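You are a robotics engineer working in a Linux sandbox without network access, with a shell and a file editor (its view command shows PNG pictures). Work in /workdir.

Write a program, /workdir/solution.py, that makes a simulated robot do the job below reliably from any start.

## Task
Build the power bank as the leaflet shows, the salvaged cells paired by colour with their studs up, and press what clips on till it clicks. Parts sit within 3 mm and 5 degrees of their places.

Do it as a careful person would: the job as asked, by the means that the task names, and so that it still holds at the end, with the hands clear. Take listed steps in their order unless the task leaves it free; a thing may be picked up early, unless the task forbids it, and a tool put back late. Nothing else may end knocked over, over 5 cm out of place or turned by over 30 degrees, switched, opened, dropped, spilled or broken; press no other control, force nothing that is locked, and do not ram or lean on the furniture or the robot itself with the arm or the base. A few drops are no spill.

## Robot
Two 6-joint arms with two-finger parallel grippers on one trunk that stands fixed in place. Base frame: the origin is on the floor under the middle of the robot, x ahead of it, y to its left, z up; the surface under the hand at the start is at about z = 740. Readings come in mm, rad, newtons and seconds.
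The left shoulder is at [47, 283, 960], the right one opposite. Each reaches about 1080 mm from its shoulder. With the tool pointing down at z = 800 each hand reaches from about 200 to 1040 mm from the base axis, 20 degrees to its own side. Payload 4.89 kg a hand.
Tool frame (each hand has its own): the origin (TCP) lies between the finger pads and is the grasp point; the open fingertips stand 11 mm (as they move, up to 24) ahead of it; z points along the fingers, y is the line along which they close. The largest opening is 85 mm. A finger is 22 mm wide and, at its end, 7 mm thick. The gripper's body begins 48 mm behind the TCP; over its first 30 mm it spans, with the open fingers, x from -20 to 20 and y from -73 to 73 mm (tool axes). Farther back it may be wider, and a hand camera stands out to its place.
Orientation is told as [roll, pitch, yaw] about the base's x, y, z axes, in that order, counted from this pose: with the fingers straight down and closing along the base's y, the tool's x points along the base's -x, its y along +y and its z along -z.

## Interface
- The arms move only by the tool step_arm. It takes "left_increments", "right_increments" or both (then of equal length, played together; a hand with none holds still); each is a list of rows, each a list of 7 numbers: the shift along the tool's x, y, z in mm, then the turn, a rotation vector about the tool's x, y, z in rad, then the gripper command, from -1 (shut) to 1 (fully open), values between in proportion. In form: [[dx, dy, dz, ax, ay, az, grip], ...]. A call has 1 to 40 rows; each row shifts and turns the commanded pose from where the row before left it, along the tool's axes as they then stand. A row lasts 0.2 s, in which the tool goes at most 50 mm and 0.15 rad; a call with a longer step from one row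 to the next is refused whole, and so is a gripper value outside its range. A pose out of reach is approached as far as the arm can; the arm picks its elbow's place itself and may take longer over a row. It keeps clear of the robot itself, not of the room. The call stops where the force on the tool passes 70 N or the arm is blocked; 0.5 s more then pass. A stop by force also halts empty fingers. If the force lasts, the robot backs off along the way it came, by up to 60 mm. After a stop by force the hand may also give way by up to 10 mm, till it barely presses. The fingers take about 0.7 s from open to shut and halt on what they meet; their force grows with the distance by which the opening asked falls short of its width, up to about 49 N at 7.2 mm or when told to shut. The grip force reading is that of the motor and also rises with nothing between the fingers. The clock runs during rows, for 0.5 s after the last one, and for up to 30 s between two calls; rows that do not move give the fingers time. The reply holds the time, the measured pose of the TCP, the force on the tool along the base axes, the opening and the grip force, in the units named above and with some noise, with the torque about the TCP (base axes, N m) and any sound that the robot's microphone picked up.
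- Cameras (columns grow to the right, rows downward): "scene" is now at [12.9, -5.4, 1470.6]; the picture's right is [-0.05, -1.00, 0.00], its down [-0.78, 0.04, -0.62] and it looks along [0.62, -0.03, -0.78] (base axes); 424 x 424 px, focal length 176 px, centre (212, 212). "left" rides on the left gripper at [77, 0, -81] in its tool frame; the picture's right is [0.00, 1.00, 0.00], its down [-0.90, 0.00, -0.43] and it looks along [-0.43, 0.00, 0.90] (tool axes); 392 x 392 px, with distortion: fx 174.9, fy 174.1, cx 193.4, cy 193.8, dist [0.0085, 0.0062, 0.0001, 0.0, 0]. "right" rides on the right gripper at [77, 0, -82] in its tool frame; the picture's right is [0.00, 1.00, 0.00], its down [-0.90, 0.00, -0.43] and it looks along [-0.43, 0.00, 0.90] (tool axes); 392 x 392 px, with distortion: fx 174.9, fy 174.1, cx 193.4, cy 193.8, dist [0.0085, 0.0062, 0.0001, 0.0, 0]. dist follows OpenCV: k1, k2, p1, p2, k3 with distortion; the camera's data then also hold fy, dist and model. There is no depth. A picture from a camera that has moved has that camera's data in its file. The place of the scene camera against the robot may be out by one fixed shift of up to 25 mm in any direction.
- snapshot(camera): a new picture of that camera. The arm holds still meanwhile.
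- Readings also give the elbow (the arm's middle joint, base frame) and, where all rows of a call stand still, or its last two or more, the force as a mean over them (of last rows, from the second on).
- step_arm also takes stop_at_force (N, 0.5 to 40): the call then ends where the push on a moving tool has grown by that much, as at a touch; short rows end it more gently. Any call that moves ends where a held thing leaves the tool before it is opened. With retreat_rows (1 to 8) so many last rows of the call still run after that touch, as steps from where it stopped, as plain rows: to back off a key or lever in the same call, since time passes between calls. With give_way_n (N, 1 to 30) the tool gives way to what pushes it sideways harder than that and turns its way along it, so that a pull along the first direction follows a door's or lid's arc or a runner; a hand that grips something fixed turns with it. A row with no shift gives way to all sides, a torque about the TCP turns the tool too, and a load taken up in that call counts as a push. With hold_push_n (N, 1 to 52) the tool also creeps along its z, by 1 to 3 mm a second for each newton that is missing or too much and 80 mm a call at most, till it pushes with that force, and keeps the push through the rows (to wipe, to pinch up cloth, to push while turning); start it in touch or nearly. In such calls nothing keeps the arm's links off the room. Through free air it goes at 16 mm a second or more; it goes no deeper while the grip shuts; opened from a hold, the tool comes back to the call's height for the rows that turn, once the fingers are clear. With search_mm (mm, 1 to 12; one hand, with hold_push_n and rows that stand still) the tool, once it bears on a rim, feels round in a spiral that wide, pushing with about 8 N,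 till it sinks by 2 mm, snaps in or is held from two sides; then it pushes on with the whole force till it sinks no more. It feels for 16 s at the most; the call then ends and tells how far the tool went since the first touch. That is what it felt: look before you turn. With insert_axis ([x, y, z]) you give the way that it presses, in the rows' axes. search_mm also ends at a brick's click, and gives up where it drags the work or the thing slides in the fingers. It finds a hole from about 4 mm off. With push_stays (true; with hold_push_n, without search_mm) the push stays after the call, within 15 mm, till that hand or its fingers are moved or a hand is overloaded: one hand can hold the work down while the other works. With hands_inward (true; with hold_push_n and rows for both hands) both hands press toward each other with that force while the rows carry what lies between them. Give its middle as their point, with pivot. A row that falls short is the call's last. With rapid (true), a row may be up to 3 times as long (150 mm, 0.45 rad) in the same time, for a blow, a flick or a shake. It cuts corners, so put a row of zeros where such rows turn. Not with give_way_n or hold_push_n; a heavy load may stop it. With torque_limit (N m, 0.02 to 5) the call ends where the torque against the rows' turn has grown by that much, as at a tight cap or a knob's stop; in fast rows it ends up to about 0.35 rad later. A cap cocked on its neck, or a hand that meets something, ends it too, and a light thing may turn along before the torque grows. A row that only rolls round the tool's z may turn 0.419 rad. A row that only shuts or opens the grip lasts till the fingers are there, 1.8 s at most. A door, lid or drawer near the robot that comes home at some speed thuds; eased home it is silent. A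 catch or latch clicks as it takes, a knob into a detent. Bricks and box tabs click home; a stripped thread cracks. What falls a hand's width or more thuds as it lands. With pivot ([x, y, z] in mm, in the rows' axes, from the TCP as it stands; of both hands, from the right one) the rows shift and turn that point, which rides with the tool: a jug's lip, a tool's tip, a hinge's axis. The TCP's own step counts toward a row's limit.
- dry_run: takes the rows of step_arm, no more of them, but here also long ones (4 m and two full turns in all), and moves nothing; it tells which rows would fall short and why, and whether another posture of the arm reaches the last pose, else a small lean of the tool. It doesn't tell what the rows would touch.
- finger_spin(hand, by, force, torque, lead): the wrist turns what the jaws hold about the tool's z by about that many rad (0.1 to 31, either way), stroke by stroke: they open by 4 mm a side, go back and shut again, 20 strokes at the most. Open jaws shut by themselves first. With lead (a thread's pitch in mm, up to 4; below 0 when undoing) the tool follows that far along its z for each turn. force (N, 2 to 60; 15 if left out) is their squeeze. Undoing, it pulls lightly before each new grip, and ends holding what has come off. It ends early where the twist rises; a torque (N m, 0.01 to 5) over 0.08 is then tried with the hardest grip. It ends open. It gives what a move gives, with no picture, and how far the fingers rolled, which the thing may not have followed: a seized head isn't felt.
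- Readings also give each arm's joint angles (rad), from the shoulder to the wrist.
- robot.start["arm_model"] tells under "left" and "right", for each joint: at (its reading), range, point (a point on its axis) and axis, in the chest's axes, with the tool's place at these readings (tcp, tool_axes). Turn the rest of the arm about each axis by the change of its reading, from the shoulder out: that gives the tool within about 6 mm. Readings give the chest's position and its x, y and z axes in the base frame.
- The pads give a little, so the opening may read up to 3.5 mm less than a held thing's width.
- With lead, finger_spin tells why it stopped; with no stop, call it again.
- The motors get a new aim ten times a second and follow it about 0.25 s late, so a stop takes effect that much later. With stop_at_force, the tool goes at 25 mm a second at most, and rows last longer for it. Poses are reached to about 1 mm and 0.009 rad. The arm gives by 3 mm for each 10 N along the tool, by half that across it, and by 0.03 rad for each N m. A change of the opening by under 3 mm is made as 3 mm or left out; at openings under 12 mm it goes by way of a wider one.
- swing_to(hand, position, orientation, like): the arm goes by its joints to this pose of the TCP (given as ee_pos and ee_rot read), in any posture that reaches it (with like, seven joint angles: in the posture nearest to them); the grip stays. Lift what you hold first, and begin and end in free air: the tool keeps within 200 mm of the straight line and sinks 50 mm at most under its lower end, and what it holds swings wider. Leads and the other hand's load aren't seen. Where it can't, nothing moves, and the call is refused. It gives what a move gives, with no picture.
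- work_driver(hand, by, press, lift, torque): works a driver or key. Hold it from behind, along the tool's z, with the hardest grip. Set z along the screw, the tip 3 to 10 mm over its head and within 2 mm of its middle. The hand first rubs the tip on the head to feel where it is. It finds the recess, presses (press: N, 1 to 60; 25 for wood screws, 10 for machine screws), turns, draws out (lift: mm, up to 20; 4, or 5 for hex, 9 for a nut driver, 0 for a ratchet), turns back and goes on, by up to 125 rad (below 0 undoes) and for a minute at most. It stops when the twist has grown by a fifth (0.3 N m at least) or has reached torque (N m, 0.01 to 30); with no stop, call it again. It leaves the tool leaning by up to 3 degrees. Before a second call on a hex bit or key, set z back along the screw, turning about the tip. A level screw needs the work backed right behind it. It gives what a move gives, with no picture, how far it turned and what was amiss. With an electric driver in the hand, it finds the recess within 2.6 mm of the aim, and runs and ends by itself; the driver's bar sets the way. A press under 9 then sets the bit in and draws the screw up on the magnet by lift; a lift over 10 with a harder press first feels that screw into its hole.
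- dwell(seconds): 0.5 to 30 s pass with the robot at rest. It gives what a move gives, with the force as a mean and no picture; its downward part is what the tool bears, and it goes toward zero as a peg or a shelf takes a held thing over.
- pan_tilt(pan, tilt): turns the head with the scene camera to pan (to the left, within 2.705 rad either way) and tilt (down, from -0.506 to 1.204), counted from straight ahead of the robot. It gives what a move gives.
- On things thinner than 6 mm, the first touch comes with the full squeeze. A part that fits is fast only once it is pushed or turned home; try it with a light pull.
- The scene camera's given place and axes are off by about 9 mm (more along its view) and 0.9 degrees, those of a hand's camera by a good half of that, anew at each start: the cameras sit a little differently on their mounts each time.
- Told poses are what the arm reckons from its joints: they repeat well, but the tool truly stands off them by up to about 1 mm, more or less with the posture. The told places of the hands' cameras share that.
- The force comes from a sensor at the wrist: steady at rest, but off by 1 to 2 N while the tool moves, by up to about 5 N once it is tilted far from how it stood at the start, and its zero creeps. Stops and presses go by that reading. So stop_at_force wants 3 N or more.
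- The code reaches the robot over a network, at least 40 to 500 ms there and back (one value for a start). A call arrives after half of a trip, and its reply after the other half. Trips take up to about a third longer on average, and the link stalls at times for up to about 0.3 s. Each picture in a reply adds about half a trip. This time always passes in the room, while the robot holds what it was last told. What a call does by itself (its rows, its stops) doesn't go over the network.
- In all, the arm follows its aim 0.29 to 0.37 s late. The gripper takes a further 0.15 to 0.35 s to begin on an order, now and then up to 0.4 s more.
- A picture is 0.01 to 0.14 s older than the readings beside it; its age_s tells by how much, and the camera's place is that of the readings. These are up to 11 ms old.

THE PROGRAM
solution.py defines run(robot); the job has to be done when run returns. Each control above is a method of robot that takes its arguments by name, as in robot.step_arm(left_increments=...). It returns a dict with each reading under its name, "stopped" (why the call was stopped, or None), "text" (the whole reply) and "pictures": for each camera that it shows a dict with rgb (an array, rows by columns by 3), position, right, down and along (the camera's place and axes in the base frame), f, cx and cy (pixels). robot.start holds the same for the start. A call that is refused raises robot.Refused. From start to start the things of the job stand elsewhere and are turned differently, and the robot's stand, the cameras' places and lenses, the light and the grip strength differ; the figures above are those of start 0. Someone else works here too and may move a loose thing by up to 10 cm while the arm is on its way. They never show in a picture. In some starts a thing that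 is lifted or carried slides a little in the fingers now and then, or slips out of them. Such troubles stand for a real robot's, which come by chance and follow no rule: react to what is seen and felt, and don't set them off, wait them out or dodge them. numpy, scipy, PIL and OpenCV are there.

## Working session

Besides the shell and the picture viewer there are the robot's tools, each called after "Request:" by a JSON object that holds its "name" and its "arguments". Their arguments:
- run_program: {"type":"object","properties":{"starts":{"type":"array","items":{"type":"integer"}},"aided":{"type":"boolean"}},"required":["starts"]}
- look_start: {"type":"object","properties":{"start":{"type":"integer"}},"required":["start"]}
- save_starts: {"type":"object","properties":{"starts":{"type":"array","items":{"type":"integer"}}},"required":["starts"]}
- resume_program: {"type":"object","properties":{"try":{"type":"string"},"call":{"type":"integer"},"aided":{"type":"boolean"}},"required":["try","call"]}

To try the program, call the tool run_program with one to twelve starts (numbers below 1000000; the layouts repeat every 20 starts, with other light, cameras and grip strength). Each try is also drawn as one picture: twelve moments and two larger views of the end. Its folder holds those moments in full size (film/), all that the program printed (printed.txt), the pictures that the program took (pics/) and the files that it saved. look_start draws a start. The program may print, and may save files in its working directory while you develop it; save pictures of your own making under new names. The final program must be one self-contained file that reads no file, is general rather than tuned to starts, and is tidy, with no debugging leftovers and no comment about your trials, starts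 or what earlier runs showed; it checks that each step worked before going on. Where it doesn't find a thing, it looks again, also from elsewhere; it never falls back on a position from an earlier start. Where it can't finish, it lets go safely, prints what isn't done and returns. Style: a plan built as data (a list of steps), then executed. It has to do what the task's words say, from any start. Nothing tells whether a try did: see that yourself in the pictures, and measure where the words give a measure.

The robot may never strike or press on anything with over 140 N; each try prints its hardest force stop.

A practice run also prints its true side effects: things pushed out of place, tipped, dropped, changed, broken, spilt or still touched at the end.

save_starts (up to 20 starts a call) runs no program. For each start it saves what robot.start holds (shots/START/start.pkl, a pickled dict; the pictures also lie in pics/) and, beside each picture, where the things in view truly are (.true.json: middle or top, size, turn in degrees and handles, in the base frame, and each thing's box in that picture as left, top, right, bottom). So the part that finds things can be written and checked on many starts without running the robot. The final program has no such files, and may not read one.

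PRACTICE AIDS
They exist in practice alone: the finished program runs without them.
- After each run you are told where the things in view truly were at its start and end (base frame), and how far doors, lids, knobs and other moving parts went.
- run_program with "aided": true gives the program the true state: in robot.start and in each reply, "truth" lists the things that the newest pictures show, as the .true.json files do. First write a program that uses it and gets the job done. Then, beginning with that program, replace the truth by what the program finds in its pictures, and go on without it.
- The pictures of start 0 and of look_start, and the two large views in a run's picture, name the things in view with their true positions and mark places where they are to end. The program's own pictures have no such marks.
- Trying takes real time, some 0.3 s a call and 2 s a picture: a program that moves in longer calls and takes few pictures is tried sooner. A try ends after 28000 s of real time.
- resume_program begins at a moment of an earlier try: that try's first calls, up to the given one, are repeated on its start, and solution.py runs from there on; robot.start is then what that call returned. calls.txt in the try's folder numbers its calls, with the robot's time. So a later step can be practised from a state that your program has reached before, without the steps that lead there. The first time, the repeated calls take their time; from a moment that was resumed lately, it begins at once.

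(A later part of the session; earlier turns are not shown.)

```bash
cd /workdir && cut -c1-230 runs/016_start0/log.txt | sed 's/np.float64//g' | head -230
```

```text
  62 #35 calibrate True [648.4  -0.3 745.7][  0.1  -1.3 -90. ] [([649.0, 0.0, 757.0], -90.0, 0)] ['[-1.2 -6.2 -4.9][-0.3 -0.2 -0.3]', '[-0.2 -4.7 -5.4][-0.5  0.  -0.4]']
  62 #35 stock 14 cov(665,-279) pla(764,275) gre(668,118) gre(576,243) pin(600,282) pin(559,159) blu(630,191) blu(672,258) boa(639,-109) han(551,-186) dis(759,-100) fus(422,119) but(767,191) len(790,-46)
  62 #35 ==== STEP green cell 0
  83 #39    rec green cell 0.74/0.79 [(737, 0), (422, 180)]
  83 #39 examine green cell 2 [668.5 119.2 778.1] [-0. -0. -9.] [([577.0, 244.0, 778.0], -47.0, 0), ([669.0, 119.0, 778.0], -23.0, 0)]
  83 #39 pick l [668.5 119.2 823.9][-0. -0. -9.] 32
  89 #41    arm l [6] [668.4, 118.7, 823.9] F [-0.2, 0.1, -0.1] w 32.0 
  89 #42    fit pick 1 moved [ 0.6  0.1 -0. ] [-0.   0.   0.1]
  89 #42    rate pick merit 598 share 0.64 outline 0.98
  89 #42    fit pick 3 moved [ 0.1  0.1 -0. ] [-0.  -0.   3.7]
  92 #43 grip l 18.4 off [-0.1  0.  -0. ][ 0. -0.  0.]
  93 #44    arm l [] [668.4, 118.9, 853.1] F [-0.2, 0.0, -0.7] w 0.0 stopped in row 5 (left hand): the held thing left the tool; the commanded pose is now the measured one
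  93 #44 !! TROUBLE in move the left arm was held up: stopped in row 5 (left hand): the held thing left the tool; the commanded pose is now the measured one
 107 #53 stock 14 cov(666,-278) pla(764,275) gre(668,118) gre(576,243) pin(600,282) pin(560,159) blu(629,191) blu(673,258) boa(639,-109) han(551,-186) dis(759,-100) fus(422,119) but(767,191) len(790,-46)
 107 #53 ==== STEP green cell 0
 130 #58    rec green cell 0.73/0.81 [(735, 0), (422, 180)]
 130 #58 examine green cell 2 [668.6 119.7 778.1] [ -0.  -0. -12.] [([577.0, 244.0, 778.0], -47.0, 0), ([669.0, 119.0, 778.0], -17.0, 0)]
 130 #58 pick l [668.6 119.7 823.9][ -0.  -0. -12.] 32
 136 #60    arm l [6] [668.7, 119.9, 823.9] F [-0.1, 0.3, 0.1] w 32.0 
 136 #61    fit pick 1 moved [ 0.3 -0.3  0. ] [-0.   0.   0.1]
 136 #61    rate pick merit 584 share 0.62 outline 1.00
 136 #61    fit pick 3 moved [-0.  -0.2  0. ] [-0. -0.  3.]
 139 #62 grip l 18.4 off [ 0.  0. -0.][ 0.  -0.3  0. ]
 141 #63 insert l
 149 #69    held green cell truth-exp in tool [-0.2 -0.  -0.5] tilt 2 yaw -35.0 [ -0.8  -0.5 -30. ]
 149 #69    fit insert 1 moved [-0.1 -0.  -0. ] [ 0.  -0.  -0.3]
 152 #70    arm l [5] [661.9, 46.1, 838.5] F [0.2, 0.6, -0.7] w 18.4 
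 156 #72 click False
 156 #72 push_home
 163 #76    arm l [8] [661.8, 43.6, 838.0] F [-0.3, 0.4, 0.9] w 0.0 stopped in row 8 (left hand): force
 166 #77    arm l [12] [662.0, 43.7, 837.9] F [-0.4, -0.2, 1.9] w 0.0 stopped in row 7 (left hand): force
 168 #78    arm l [24] [662.4, 43.4, 837.8] F [-0.7, 0.3, 2.7] w 0.0 stopped in row 10 (left hand): force
 172 #79    arm l [34] [662.6, 43.4, 837.7] F [-0.1, -0.3, 3.9] w 0.0 stopped in row 14 (left hand): force
 175 #80    arm l [40] [664.0, 43.1, 837.7] F [-1.7, 0.5, 5.6] w 0.0 stopped in row 9 (left hand): force
 176 #81 check_fitted
 184 #85    fit locate_work 2 moved [ 1.  -0.5 -0. ] [ 0.  -0.  -0.4]
 184 #85    rate locate_work merit 7617 share 0.91 outline 0.98
 184 #85 work l [649.4  -0.8 745.6][  0.1  -1.3 -90.7] [([650.0, -1.0, 757.0], -90.0, 0)]
 184 #85    fit check_fitted 2 moved [-0.2 -0.3  0.5] [0.8 0.4 0.1]
 184 #85    rate check_fitted merit 627 share 0.63 outline 0.83
 184 #85 ==== STEP green cell 1
 192 #89    rec green cell 0.73/0.74 [(726, 0), (395, 180)]
 192 #89    rec pink cell 0.77/0.75 [(632, 0), (401, 180)]
 192 #89 examine green cell 2 [576.8 244.6 778. ] [-0.  -0.  10.6] [([577.0, 244.0, 778.0], -47.0, 0), ([664.0, 44.0, 781.0], -45.0, 0)]
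 192 #89 pick l [576.8 244.6 823.8][-0.  -0.  10.6] 32
 199 #91    arm l [6] [577.1, 244.5, 824.3] F [-0.2, 0.1, -0.4] w 32.0 
 199 #92    fit pick 1 moved [ 0.4  0.1 -0. ] [0.  0.  0.3]
 199 #92    rate pick merit 599 share 0.63 outline 0.95
 199 #92    fit pick 3 moved [ 0.  -0.1 -0.1] [ 0.  -0.   3.9]
 202 #93 grip l 18.4 off [0.2 0.  0.6][ 0.  -0.2  0. ]
 204 #94 insert l
 208 #97    held green cell truth-exp in tool [ 0.5 -0.5 -1.2] tilt 2 yaw -88.0 [ -1.1  -0.5 -30.9]
 208 #97    fit insert 1 moved [-0.  -0.1 -0. ] [ 0. -0.  0.]
 211 #98    arm l [5] [636.4, 44.9, 837.1] F [0.1, 0.1, -0.6] w 18.4 
 215 #100 click False
 215 #100 push_home
 221 #103    arm l [8] [636.8, 43.5, 838.1] F [-0.4, 0.1, 1.4] w 0.0 stopped in row 8 (left hand): force
 223 #104    arm l [12] [637.3, 43.3, 838.2] F [-0.5, -0.2, 0.7] w 0.0 stopped in row 6 (left hand): force
 226 #105    arm l [24] [636.9, 43.4, 838.0] F [0.2, -0.3, 1.7] w 0.0 stopped in row 10 (left hand): force
 230 #106    arm l [34] [637.1, 43.1, 837.9] F [-0.3, -0.2, 3.6] w 0.0 stopped in row 13 (left hand): force
 232 #107    arm l [40] [637.9, 43.5, 837.7] F [-0.3, -0.2, 3.1] w 0.0 stopped in row 9 (left hand): force
 234 #108 check_fitted
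 242 #112    fit locate_work 2 moved [ 0.7 -0.3 -0.4] [ 0.  -0.  -0.2]
 242 #112    rate locate_work merit 5814 share 0.86 outline 0.95
 242 #112 work l [650.1  -1.2 745.2][  0.1  -1.3 -90.9] [([650.0, -1.0, 757.0], -90.0, 0)]
 242 #112    fit check_fitted 2 moved [-0.6 -0.   0.5] [ 1.9  1.  -0.6]
 242 #112    rate check_fitted merit 557 share 0.59 outline 0.78
 242 #112 ==== STEP pink cell 2
 250 #116    rec pink cell 0.68/0.68 [(663, 0), (428, 180)]
 250 #116 examine pink cell 2 [558.6 160.4 778. ] [-0.  0. -3.] [([600.0, 283.0, 778.0], -109.0, 0), ([559.0, 160.0, 778.0], -90.0, 0)]
 250 #116 pick l [558.6 160.4 823.9][-0.  0. -3.] 32
 256 #118    arm l [6] [558.7, 160.2, 824.1] F [-0.2, -0.3, -0.3] w 32.0 
 256 #119    fit pick 1 moved [ 0.4 -0.1 -0. ] [-0.   0.  -0.1]
 256 #119    rate pick merit 556 share 0.63 outline 0.96
 256 #119    fit pick 3 moved [ 0.1 -0.   0.1] [-0.   0.  -1.8]
 259 #120 grip l 18.4 off [0.1 0.  0.2][ 0.  -0.2  0. ]
 261 #121 insert l
 270 #127    held pink cell truth-exp in tool [-0.2 -0.1 -0.8] tilt 2 yaw -118.0 [ -0.9  -1.1 -30.7]
 270 #127    fit insert 1 moved [ 0.1 -0.3 -0. ] [ 0.  -0.   0.1]
 274 #129    arm l [5] [663.8, 17.6, 838.3] F [0.0, 0.3, -0.6] w 18.4 
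 278 #131 click False
 278 #131 push_home
 284 #134    arm l [8] [665.0, 15.9, 838.0] F [-0.4, 0.3, 1.5] w 0.0 stopped in row 8 (left hand): force
 286 #135    arm l [12] [664.9, 16.0, 838.0] F [-0.7, 0.1, 1.5] w 0.0 stopped in row 6 (left hand): force
 289 #136    arm l [24] [665.2, 15.8, 837.9] F [-0.7, 0.4, 1.7] w 0.0 stopped in row 11 (left hand): force
 293 #137    arm l [34] [665.4, 15.6, 837.8] F [-0.8, -0.2, 3.8] w 0.0 stopped in row 14 (left hand): force
 296 #138    arm l [40] [665.5, 15.2, 837.7] F [-0.1, 0.4, 3.3] w 0.0 stopped in row 9 (left hand): force
 298 #139 check_fitted
 305 #143    fit locate_work 2 moved [ 0.4 -0.7  0.1] [ 0.  -0.  -0.2]
 305 #143    rate locate_work merit 5665 share 0.79 outline 0.91
 305 #143 work l [650.7  -2.1 745.3][  0.1  -1.3 -90.9] [([651.0, -2.0, 757.0], -91.0, 0)]
 305 #143    fit check_fitted 2 moved [ 0.  -0.7 -0.4] [-0.5 -0.5 -0.1]
 305 #143    rate check_fitted merit 425 share 0.49 outline 0.85
 305 #143 ==== STEP pink cell 3
 314 #147    rec pink cell 0.80/0.73 [(772, 0), (533, 180)]
 314 #147 examine pink cell 2 [599.9 283.3 778. ] [ 0.  -0.  -7.4] [([600.0, 283.0, 778.0], -109.0, 0), ([665.0, 15.0, 781.0], -111.0, 0)]
 314 #147 pick l [599.9 283.3 823.8][ 0.  -0.  -7.4] 32
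 321 #150    arm l [6] [600.5, 283.3, 823.7] F [-0.2, 0.2, -0.1] w 32.0 
 321 #151    fit pick 1 moved [-0.1  0.   0. ] [-0.  -0.   0.2]
 321 #151    rate pick merit 630 share 0.70 outline 0.95
 321 #151    fit pick 3 moved [-0.   0.  -0.1] [-0.  -0.   0.3]
 324 #152 grip l 18.4 off [ 0.6  0.  -0. ][ 0. -0.  0.]
 326 #153 insert l
 331 #156    held pink cell truth-exp in tool [-0.3  0.5 -1.4] tilt 2 yaw -132.0 [ -1.3  -0.7 -31. ]
 331 #156    fit insert 1 moved [-0.1  0.1 -0. ] [ 0.   0.  -0.1]
 334 #157    arm l [5] [636.9, 16.9, 838.0] F [0.3, -0.3, -0.7] w 18.4 
 338 #159 click False
 338 #159 push_home
 344 #162    arm l [8] [637.1, 15.6, 837.8] F [-0.5, 0.5, 1.5] w 0.0 stopped in row 8 (left hand): force
 346 #163    arm l [12] [637.6, 15.3, 837.9] F [-0.4, 0.7, 1.0] w 0.0 stopped in row 6 (left hand): force
 349 #164    arm l [24] [637.9, 14.9, 838.0] F [-0.5, -0.1, 2.1] w 0.0 stopped in row 10 (left hand): force
 353 #165    arm l [34] [637.6, 15.3, 837.9] F [-0.2, -0.6, 4.2] w 0.0 stopped in row 14 (left hand): force
 356 #166    arm l [40] [637.9, 15.0, 837.8] F [-0.6, 0.0, 4.2] w 0.0 stopped in row 9 (left hand): force
 357 #167 check_fitted
 364 #171    fit locate_work 2 moved [ 0.8 -0.4 -0.5] [0.  0.  0.1]
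 364 #171    rate locate_work merit 5154 share 0.73 outline 0.89
 364 #171 work l [651.3  -2.4 744.7][  0.1  -1.2 -90.9] [([652.0, -2.0, 757.0], -91.0, 0)]
 364 #171    fit check_fitted 2 moved [-0.3 -1.3  1.1] [-0.4  0.7 -0.7]
 364 #171    rate check_fitted merit 472 share 0.59 outline 0.87
 364 #171 ==== STEP blue cell 4
 373 #175    rec blue cell 0.77/0.81 [(744, 0), (448, 180)]
 373 #175 examine blue cell 2 [629.6 192.2 778.1] [-0.  -0.   6.7] [([672.0, 259.0, 778.0], -100.0, 0), ([630.0, 192.0, 778.0], 39.0, 0)]
 373 #175 pick l [629.6 192.2 824. ][  0.   -0.  -23.3] 32
 378 #177    arm l [6] [629.5, 191.9, 824.3] F [0.1, -0.3, -0.4] w 32.4 
 378 #178    fit pick 1 moved [ 0.6  0.2 -0.1] [-0.   0.   0.4]
 378 #178    rate pick merit 690 share 0.76 outline 0.97
 378 #178    fit pick 3 moved [0.1 0.3 0. ] [-0.  -0.   8.5]
 381 #179 grip l 18.0 off [0.  0.  0.3][ 0.  -0.1 -0. ]
 383 #180 insert l
 388 #183    held blue cell truth-exp in tool [-0.1  0.3  0.3] tilt 1 yaw 31.0 [-1.5  0.1 -1.1]
 388 #183    fit insert 1 moved [ 0.1 -0.2  0. ] [ 0.  0. -0.]
 391 #184    arm l [5] [664.5, -11.4, 838.0] F [-0.8, 1.1, -0.7] w 18.0 
 395 #186 click False
 395 #186 push_home
 401 #189    arm l [8] [665.1, -12.4, 837.9] F [-0.2, -0.2, 1.0] w 0.0 stopped in row 8 (left hand): force
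 403 #190    arm l [12] [665.3, -12.6, 837.9] F [-0.1, 0.1, 1.8] w 0.0 stopped in row 6 (left hand): force
 406 #191    arm l [24] [665.6, -13.1, 837.9] F [-0.2, 0.1, 1.7] w 0.0 stopped in row 11 (left hand): force
 410 #192    arm l [34] [665.9, -13.1, 837.7] F [-0.5, 0.1, 3.2] w 0.0 stopped in row 15 (left hand): force
 413 #193    arm l [40] [666.8, -12.4, 837.7] F [-1.0, -0.6, 4.4] w 0.0 stopped in row 10 (left hand): force
 414 #194 check_fitted
 422 #198    fit locate_work 2 moved [ 0.1 -0.4  0.6] [ 0. -0.  0.]
 422 #198    rate locate_work merit 5068 share 0.65 outline 0.91
 422 #198 work l [651.6  -3.  745.3][  0.1  -1.2 -90.9] [([652.0, -2.0, 757.0], -91.0, 0)]
 422 #198    fit check_fitted 2 moved [-0.8 -1.3 -0.4] [-1.3  2.  -0.1]
 422 #198    rate check_fitted merit 374 share 0.40 outline 0.75
 422 #198 ==== STEP blue cell 5
 430 #202    rec blue cell 0.76/0.82 [(744, 0), (431, 180)]
 430 #202    rec plate 0.71/0.84 [(2420, 0), (2156, 180), (2151, 180)]
 430 #202 examine blue cell 2 [671.7 259.4 778.1] [-0.  -0.  -4.6] [([672.0, 259.0, 778.0], -100.0, 0), ([666.0, -13.0, 781.0], 32.0, 0)]
 430 #202 pick l [671.7 259.4 823.9][-0.  -0.  -4.6] 32
 441 #207    arm l [6] [672.1, 259.7, 824.4] F [-0.4, -0.2, -0.6] w 32.4 
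 441 #208    fit pick 1 moved [ 0.6 -0.1 -0. ] [ 0.  -0.   0.3]
 441 #208    rate pick merit 661 share 0.81 outline 0.98
 441 #208    fit pick 3 moved [0.1 0.  0.1] [ 0.  -0.  -2.7]
 444 #209 grip l 18.4 off [0.3 0.  0.4][ 0.  -0.2  0. ]
 446 #210 insert l
 452 #214    held blue cell truth-exp in tool [ 0.   0.4 -0.6] tilt 2 yaw -126.0 [ -0.9  -0.9 -30.8]
 452 #214    fit insert 1 moved [0.4 0.1 0. ] [ 0.   0.  -0.1]
 459 #217    arm l [5] [638.4, -10.6, 838.6] F [0.0, -0.2, -0.7] w 18.4 
 462 #219 click False
 462 #219 push_home
 468 #222    arm l [8] [639.0, -12.5, 838.0] F [-0.4, 0.0, 1.0] w 0.0 stopped in row 8 (left hand): force
 470 #223 check_fitted
 478 #227    fit locate_work 2 moved [-0.4 -0.1 -0.1] [ 0.  -0.   0.1]
 478 #227    rate locate_work merit 4168 share 0.59 outline 0.86
 478 #227 work l [651.6  -3.  745.2][  0.1  -1.2 -90.9] [([652.0, -2.0, 757.0], -91.0, 0)]
 478 #227    fit check_fitted 2 moved [ 0.6 -2.5 -0. ] [-3.2 -0.8  0.4]
 478 #227    rate check_fitted merit 473 share 0.51 outline 0.80
 478 #227 ==== STEP board 6
 487 #231    rec board 0.83/0.77 [(2390, 0), (1583, 180), (1560, 180)]
 487 #231    rec handle 0.82/0.80 [(1060, 0), (-203, 179)]
 487 #231 examine board 2 [ 638.5 -108.8  755.4] [ -15.   -90.  -143.3] [([640.0, -108.0, 755.0], -158.0, 89)]
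 487 #231 pick r [ 633.  -111.   770.7][ 0.  -0.  21.8] 58
 498 #234    arm r [6] [633.0, -111.5, 770.8] F [-0.9, 0.1, 0.6] w 58.4 
 498 #235    fit pick 1 moved [-0.6  0.  -0.2] [-0. -0. -0.]
 498 #235    rate pick merit 1728 share 0.63 outline 0.76
 498 #235    fit pick 3 moved [-0.1  0.1 -0.3] [ 0. -0. -0.]
 501 #236 grip r 44.0 off [-0.1  0.   0.4][ 0.  -0.2 -0. ]
 503 #237 pass_on
 510 #240    held board truth-exp in tool [-1.9  0.2  0.7] tilt 44 yaw -90.0 [  0.1 -44.8 -89.9]
 515 #242    held board truth-exp in tool [-1.9  0.2  0.7] tilt 44 yaw -90.0 [  0.1 -44.8 -89.9]
 515 #242    fit pass_on 2 moved [-0.4  0.6  0.7] [ 1.1 -0.   0.3]
 515 #242    rate pass_on merit 871 share 0.52 outline 0.72
 523 #244    arm l [6] [548.9, 32.2, 934.8] F [-0.6, -2.3, -3.3] w 26.4 
 525 #245 grip l 12.0 off [-0.6  0.   1.3][-0.  -0.3  0. ]
 533 #248 insert l
 537 #251    held board truth-exp in tool [0.2 1.3 2.2] tilt 0 yaw -91.0 [  0.3  -1.1 -90.6]
 537 #251    fit insert 1 moved [ 0.1 -0.1  0. ] [ 0.  0. -0.]
 541 #252    arm l [5] [650.9, -45.9, 835.7] F [0.5, -0.5, 0.5] w 12.0 stopped in row 12 (left hand): force
 559 #253    arm l [12, 4] [647.6, -51.0, 835.1] F [6.6, 3.0, 5.9] w 12.0 the left tool went since the first touch: [-3.5, -5.1, -0.3]
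 561 #254 !! TROUBLE in insert the board does not go in
 561 #254 set_down
 566 #256    arm l [4] [698.4, -136.2, 824.3] F [0.1, -0.6, -0.2] w 12.0 stopped in row 12 (left hand): force
 585 #267 stock 7 cov(665,-279) pla(764,275) han(551,-186) dis(759,-100) fus(422,119) but(767,191) len(790,-46)
 624 #285 stock 7 cov(665,-277) pla(764,275) han(551,-186) dis(759,-100) fus(423,116) but(767,191) len(790,-46)
 675 #303 stock 7 cov(665,-278) pla(763,275) han(551,-186) dis(759,-100) fus(422,118) but(767,191) len(791,-46)
 710 #313 stock 7 cov(665,-278) pla(764,275) han(551,-186) dis(759,-100) fus(423,116) but(767,191) len(790,-46)
 751 #323 stock 8 cov(665,-279) pla(764,275) boa(698,-138) han(551,-186) dis(759,-100) fus(422,119) but(767,191) len(790,-45)
 751 #323 ==== STEP board 6
 771 #327    rec board 0.40/0.75 [(911, 0), (600, 180), (-227, 179)]
 771 #327    rec display 0.66/1.00 [(515, 0), (279, 180), (130, 180)]
 771 #327 examine board 2 [ 699.  -136.9  776.9] [  0.   -0.  -91.5] [([699.0, -137.0, 779.0], -91.0, 0)]
 779 #331    fit locate_work 2 moved [-2.4 -1.6 -0.8] [-0.   0.   0.6]
 779 #331    rate locate_work merit 875 share 0.21 outline 0.35
 779 #331 !! TROUBLE in locate_work the base is not where it was
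 811 #349 stock 7 cov(670,-279) pla(763,275) han(551,-186) dis(759,-100) fus(422,118) but(767,191) len(791,-46)
 844 #359 stock 8 cov(665,-278) pla(764,275) boa(698,-137) han(551,-186) dis(759,-100) fus(423,116) but(767,191) len(790,-46)
 844 #359 ==== STEP board 6
 873 #363    rec board 0.39/0.78 [(900, 0), (605, 180), (-284, 179)]
 873 #363    rec display 0.66/1.00 [(521, 0), (293, 180), (118, 180)]
 873 #363 examine board 2 [ 698.8 -137.   776.9] [  0.   -0.  -91.5] [([699.0, -137.0, 779.0], -91.0, 0)]
 881 #367    fit locate_work 2 moved [-2.5 -1.6 -0.8] [-0.   0.   0.2]
 881 #367    rate locate_work merit 876 share 0.21 outline 0.35
 881 #367 !! TROUBLE in locate_work the base is not where it was
```

```bash
cd /workdir; ls; wc -l src/*; cat mk; cat dev/shim.py
```

```text
__pycache__
dev
lg
mk
mont.py
pics
runs
shots
solution.py
src
start0
up.py
v
  199 src/1_geometry.py
  165 src/2_parts.py
  384 src/3_vision.py
  127 src/4_arm.py
  228 src/5_bench.py
  334 src/6_build.py
 1437 total
#!/bin/bash
# ./mk = final program, ./mk dev = with logging shim
cd /workdir; cat src/*.py > solution.py; [ "$1" = dev ] && cat dev/shim.py >> solution.py; python3 -m py_compile solution.py && wc -l solution.py


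# ======== dev shim
import pickle, time as _time, traceback, functools
np.set_printoptions(suppress=True, precision=1, linewidth=200)
_LOG = open('log.txt', 'w'); _T = [0.]; _SH = []; _N = [0]; _TRUTH = {}; _B = [None]
def log(*a): print('%4.0f #%d' % (_T[0], _N[0]), *[np.round(x, 2) if isinstance(x, (float, np.floating)) else x for x in a], file=_LOG, flush=True)
def _e(T): return Rotation.from_matrix(T[:3, :3]).as_euler('xyz', True)
def _p(T): return '%s%s' % (T[:3, 3], _e(T))
class _Robot:
    def __init__(s, r): s.r = r; s.start = r.start
    def step_arm(s, **k):
        _N[0] += 1; r = s.r.step_arm(**k); _T[0] = r['time']; side = 'left' if 'left_increments' in k else 'right'
        extra = ' | '.join(l for l in r['text'].split('\n') if not l.startswith(('left', 'right', 'chest', 'head', 'time')))
        extra = extra.replace("the force on the tool changed by as much as was asked; the commanded pose now lies on the row's line, as far along as the tool got", 'force')
        o = {a: b for a, b in k.items() if 'incre' not in a}
        if extra.strip() or o: log('   arm', side[0], list(o.values()), r[side + '_ee_pos'], 'F', r[side + '_force'], 'w', r[side + '_gripper_width'], extra)
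        return r
    def snapshot(s, **k):
        _N[0] += 1; r = s.r.snapshot(**k); s.truth = r.get('truth') or []; s.pic = r['pictures'][k['camera']]
        return r
def _wrap(cls, name, before=None, after=None):
    f = getattr(cls, name)
    def g(self, *a, **k):
        if before: before(self, *a, **k)
        try: r = f(self, *a, **k)
        except Trouble as t:
            if not hasattr(t, 'told'): t.told = 1; log('!! TROUBLE in', name, t)
            raise
        if after: after(self, r, *a, **k)
        return r
    setattr(cls, name, g)
def _truth(name):
    key = {'board': 'power board', 'fuse': 'fuse', 'base': 'bank base'}.get(name, name.replace(' cell', ' round cell'))
    return [(t['centre'], t['yaw'], t['tilt']) for t in getattr(_B[0].robot, 'truth', []) if key in t['name']]
def _snap(self, v, hand):
    _SH.append(dict(n=_N[0], side=hand.side, pic=self.robot.pic, truth=self.robot.truth, mount=hand.mount, white=hand.white, hands=[(h.pose, h.width) for h in self.hands],
                    held=hand.held and (hand.held.kind.name, hand.held.body.pose), base=self.base, origin=self.ground.origin, done=len(self.done), loose=[(p.kind.name, p.body.pose) for p in self.loose]))
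    for h in self.hands:
        if h.held:
            b = h.bodies()[1]; t = [x for x in _truth(h.held.kind.name) if np.linalg.norm(x[0] - b.centre) < 25]
            if t: log('   held', h.held.kind.name, 'truth-exp in tool', (t[0][0] - b.centre) @ h.pose[:3, :3], 'tilt', t[0][2], 'yaw', t[0][1], _e(b.pose))
_wrap(Bench, 'snapshot', after=_snap)
_wrap(Bench, 'travel'); _wrap(Hand, 'move')
_wrap(Bench, 'calibrate', after=lambda s, r, b: log('calibrate', r, r and _p(s.base), _truth('base'), [_p(h.mount) for h in s.hands]))
_wrap(Bench, 'take_stock', after=lambda s, r, *a: log('stock', len(s.loose), ' '.join('%s(%d,%d)' % (p.kind.name[:3], *p.body.centre[:2]) for p in s.loose)))
_wrap(Bench, 'examine', after=lambda s, r, p: log('examine', p.kind.name, len(r), p.body.centre, _e(p.body.pose), _truth(p.kind.name)))
_wrap(Bench, 'locate_work', after=lambda s, r, h, *a: log('work', h.side[0], _p(s.base), _truth('base')))
_wrap(Builder, 'fit', before=lambda s, st: log('==== STEP', st.name, len(s.done)))
_wrap(Builder, 'pick', before=lambda s, p, v, h, g, o: log('pick', h.side[0], _p(p.body.pose @ g.pose @ DOWN), o))
_wrap(Builder, 'close_on', after=lambda s, r, h, p, g: log('grip', h.side[0], h.width, 'off', _p(h.held.body.pose @ g.pose)))
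_wrap(Builder, 'insert', before=lambda s, st, h: log('insert', h.side[0]), after=lambda s, r, st, h: log('click', r))
for _n in ('pass_on', 'set_down', 'shift_aside', 'push_home', 'check_fitted', 'fetch', 'check_hold'):
    if hasattr(Builder, _n): _wrap(Builder, _n, before=None if _n in ('fetch', 'check_hold') else functools.partial(lambda n, *a, **k: log(n), _n))
_rate, _fit, _rec = rate, fit_edges, recognise
_depth = [0]
def _caller(): return traceback.extract_stack(limit=3)[0].name
_QUIET = ('fit', 'recognise', 'candidates', 'calibrate', '<genexpr>')
def rate(body, *a):
    m = _rate(body, *a); c = _caller()
    if c not in _QUIET: log('   rate', c, 'merit %.0f share %.2f outline %.2f' % (m.merit, m.share, m.outline))
    return m
def fit_edges(body, views, *a, **k):
    b = _fit(body, views, *a, **k); c = _caller()
    if c not in _QUIET: log('   fit', c, len(views), 'moved', b.centre - body.centre, rotvec(b.pose @ inv(body.pose)) / DEG)
    return b
def recognise(kind, *a, **k):
    M = _rec(kind, *a, **k); log('   rec', kind.name, '%.2f/%.2f' % (M[0].share, M[0].outline), [(round(m.merit), round(apart(kind, m.body, M[0].body)[1])) for m in M[:3]])
    return M
_init = Builder.__init__
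def _new(s, r): _init(s, r); _B[0] = s
Builder.__init__ = _new
_run = run
def run(robot):
    try: _run(_Robot(robot))
    except Exception: log(traceback.format_exc()); print(traceback.format_exc()[-600:])
    finally: pickle.dump(_SH, open('shots.pkl', 'wb'))
```

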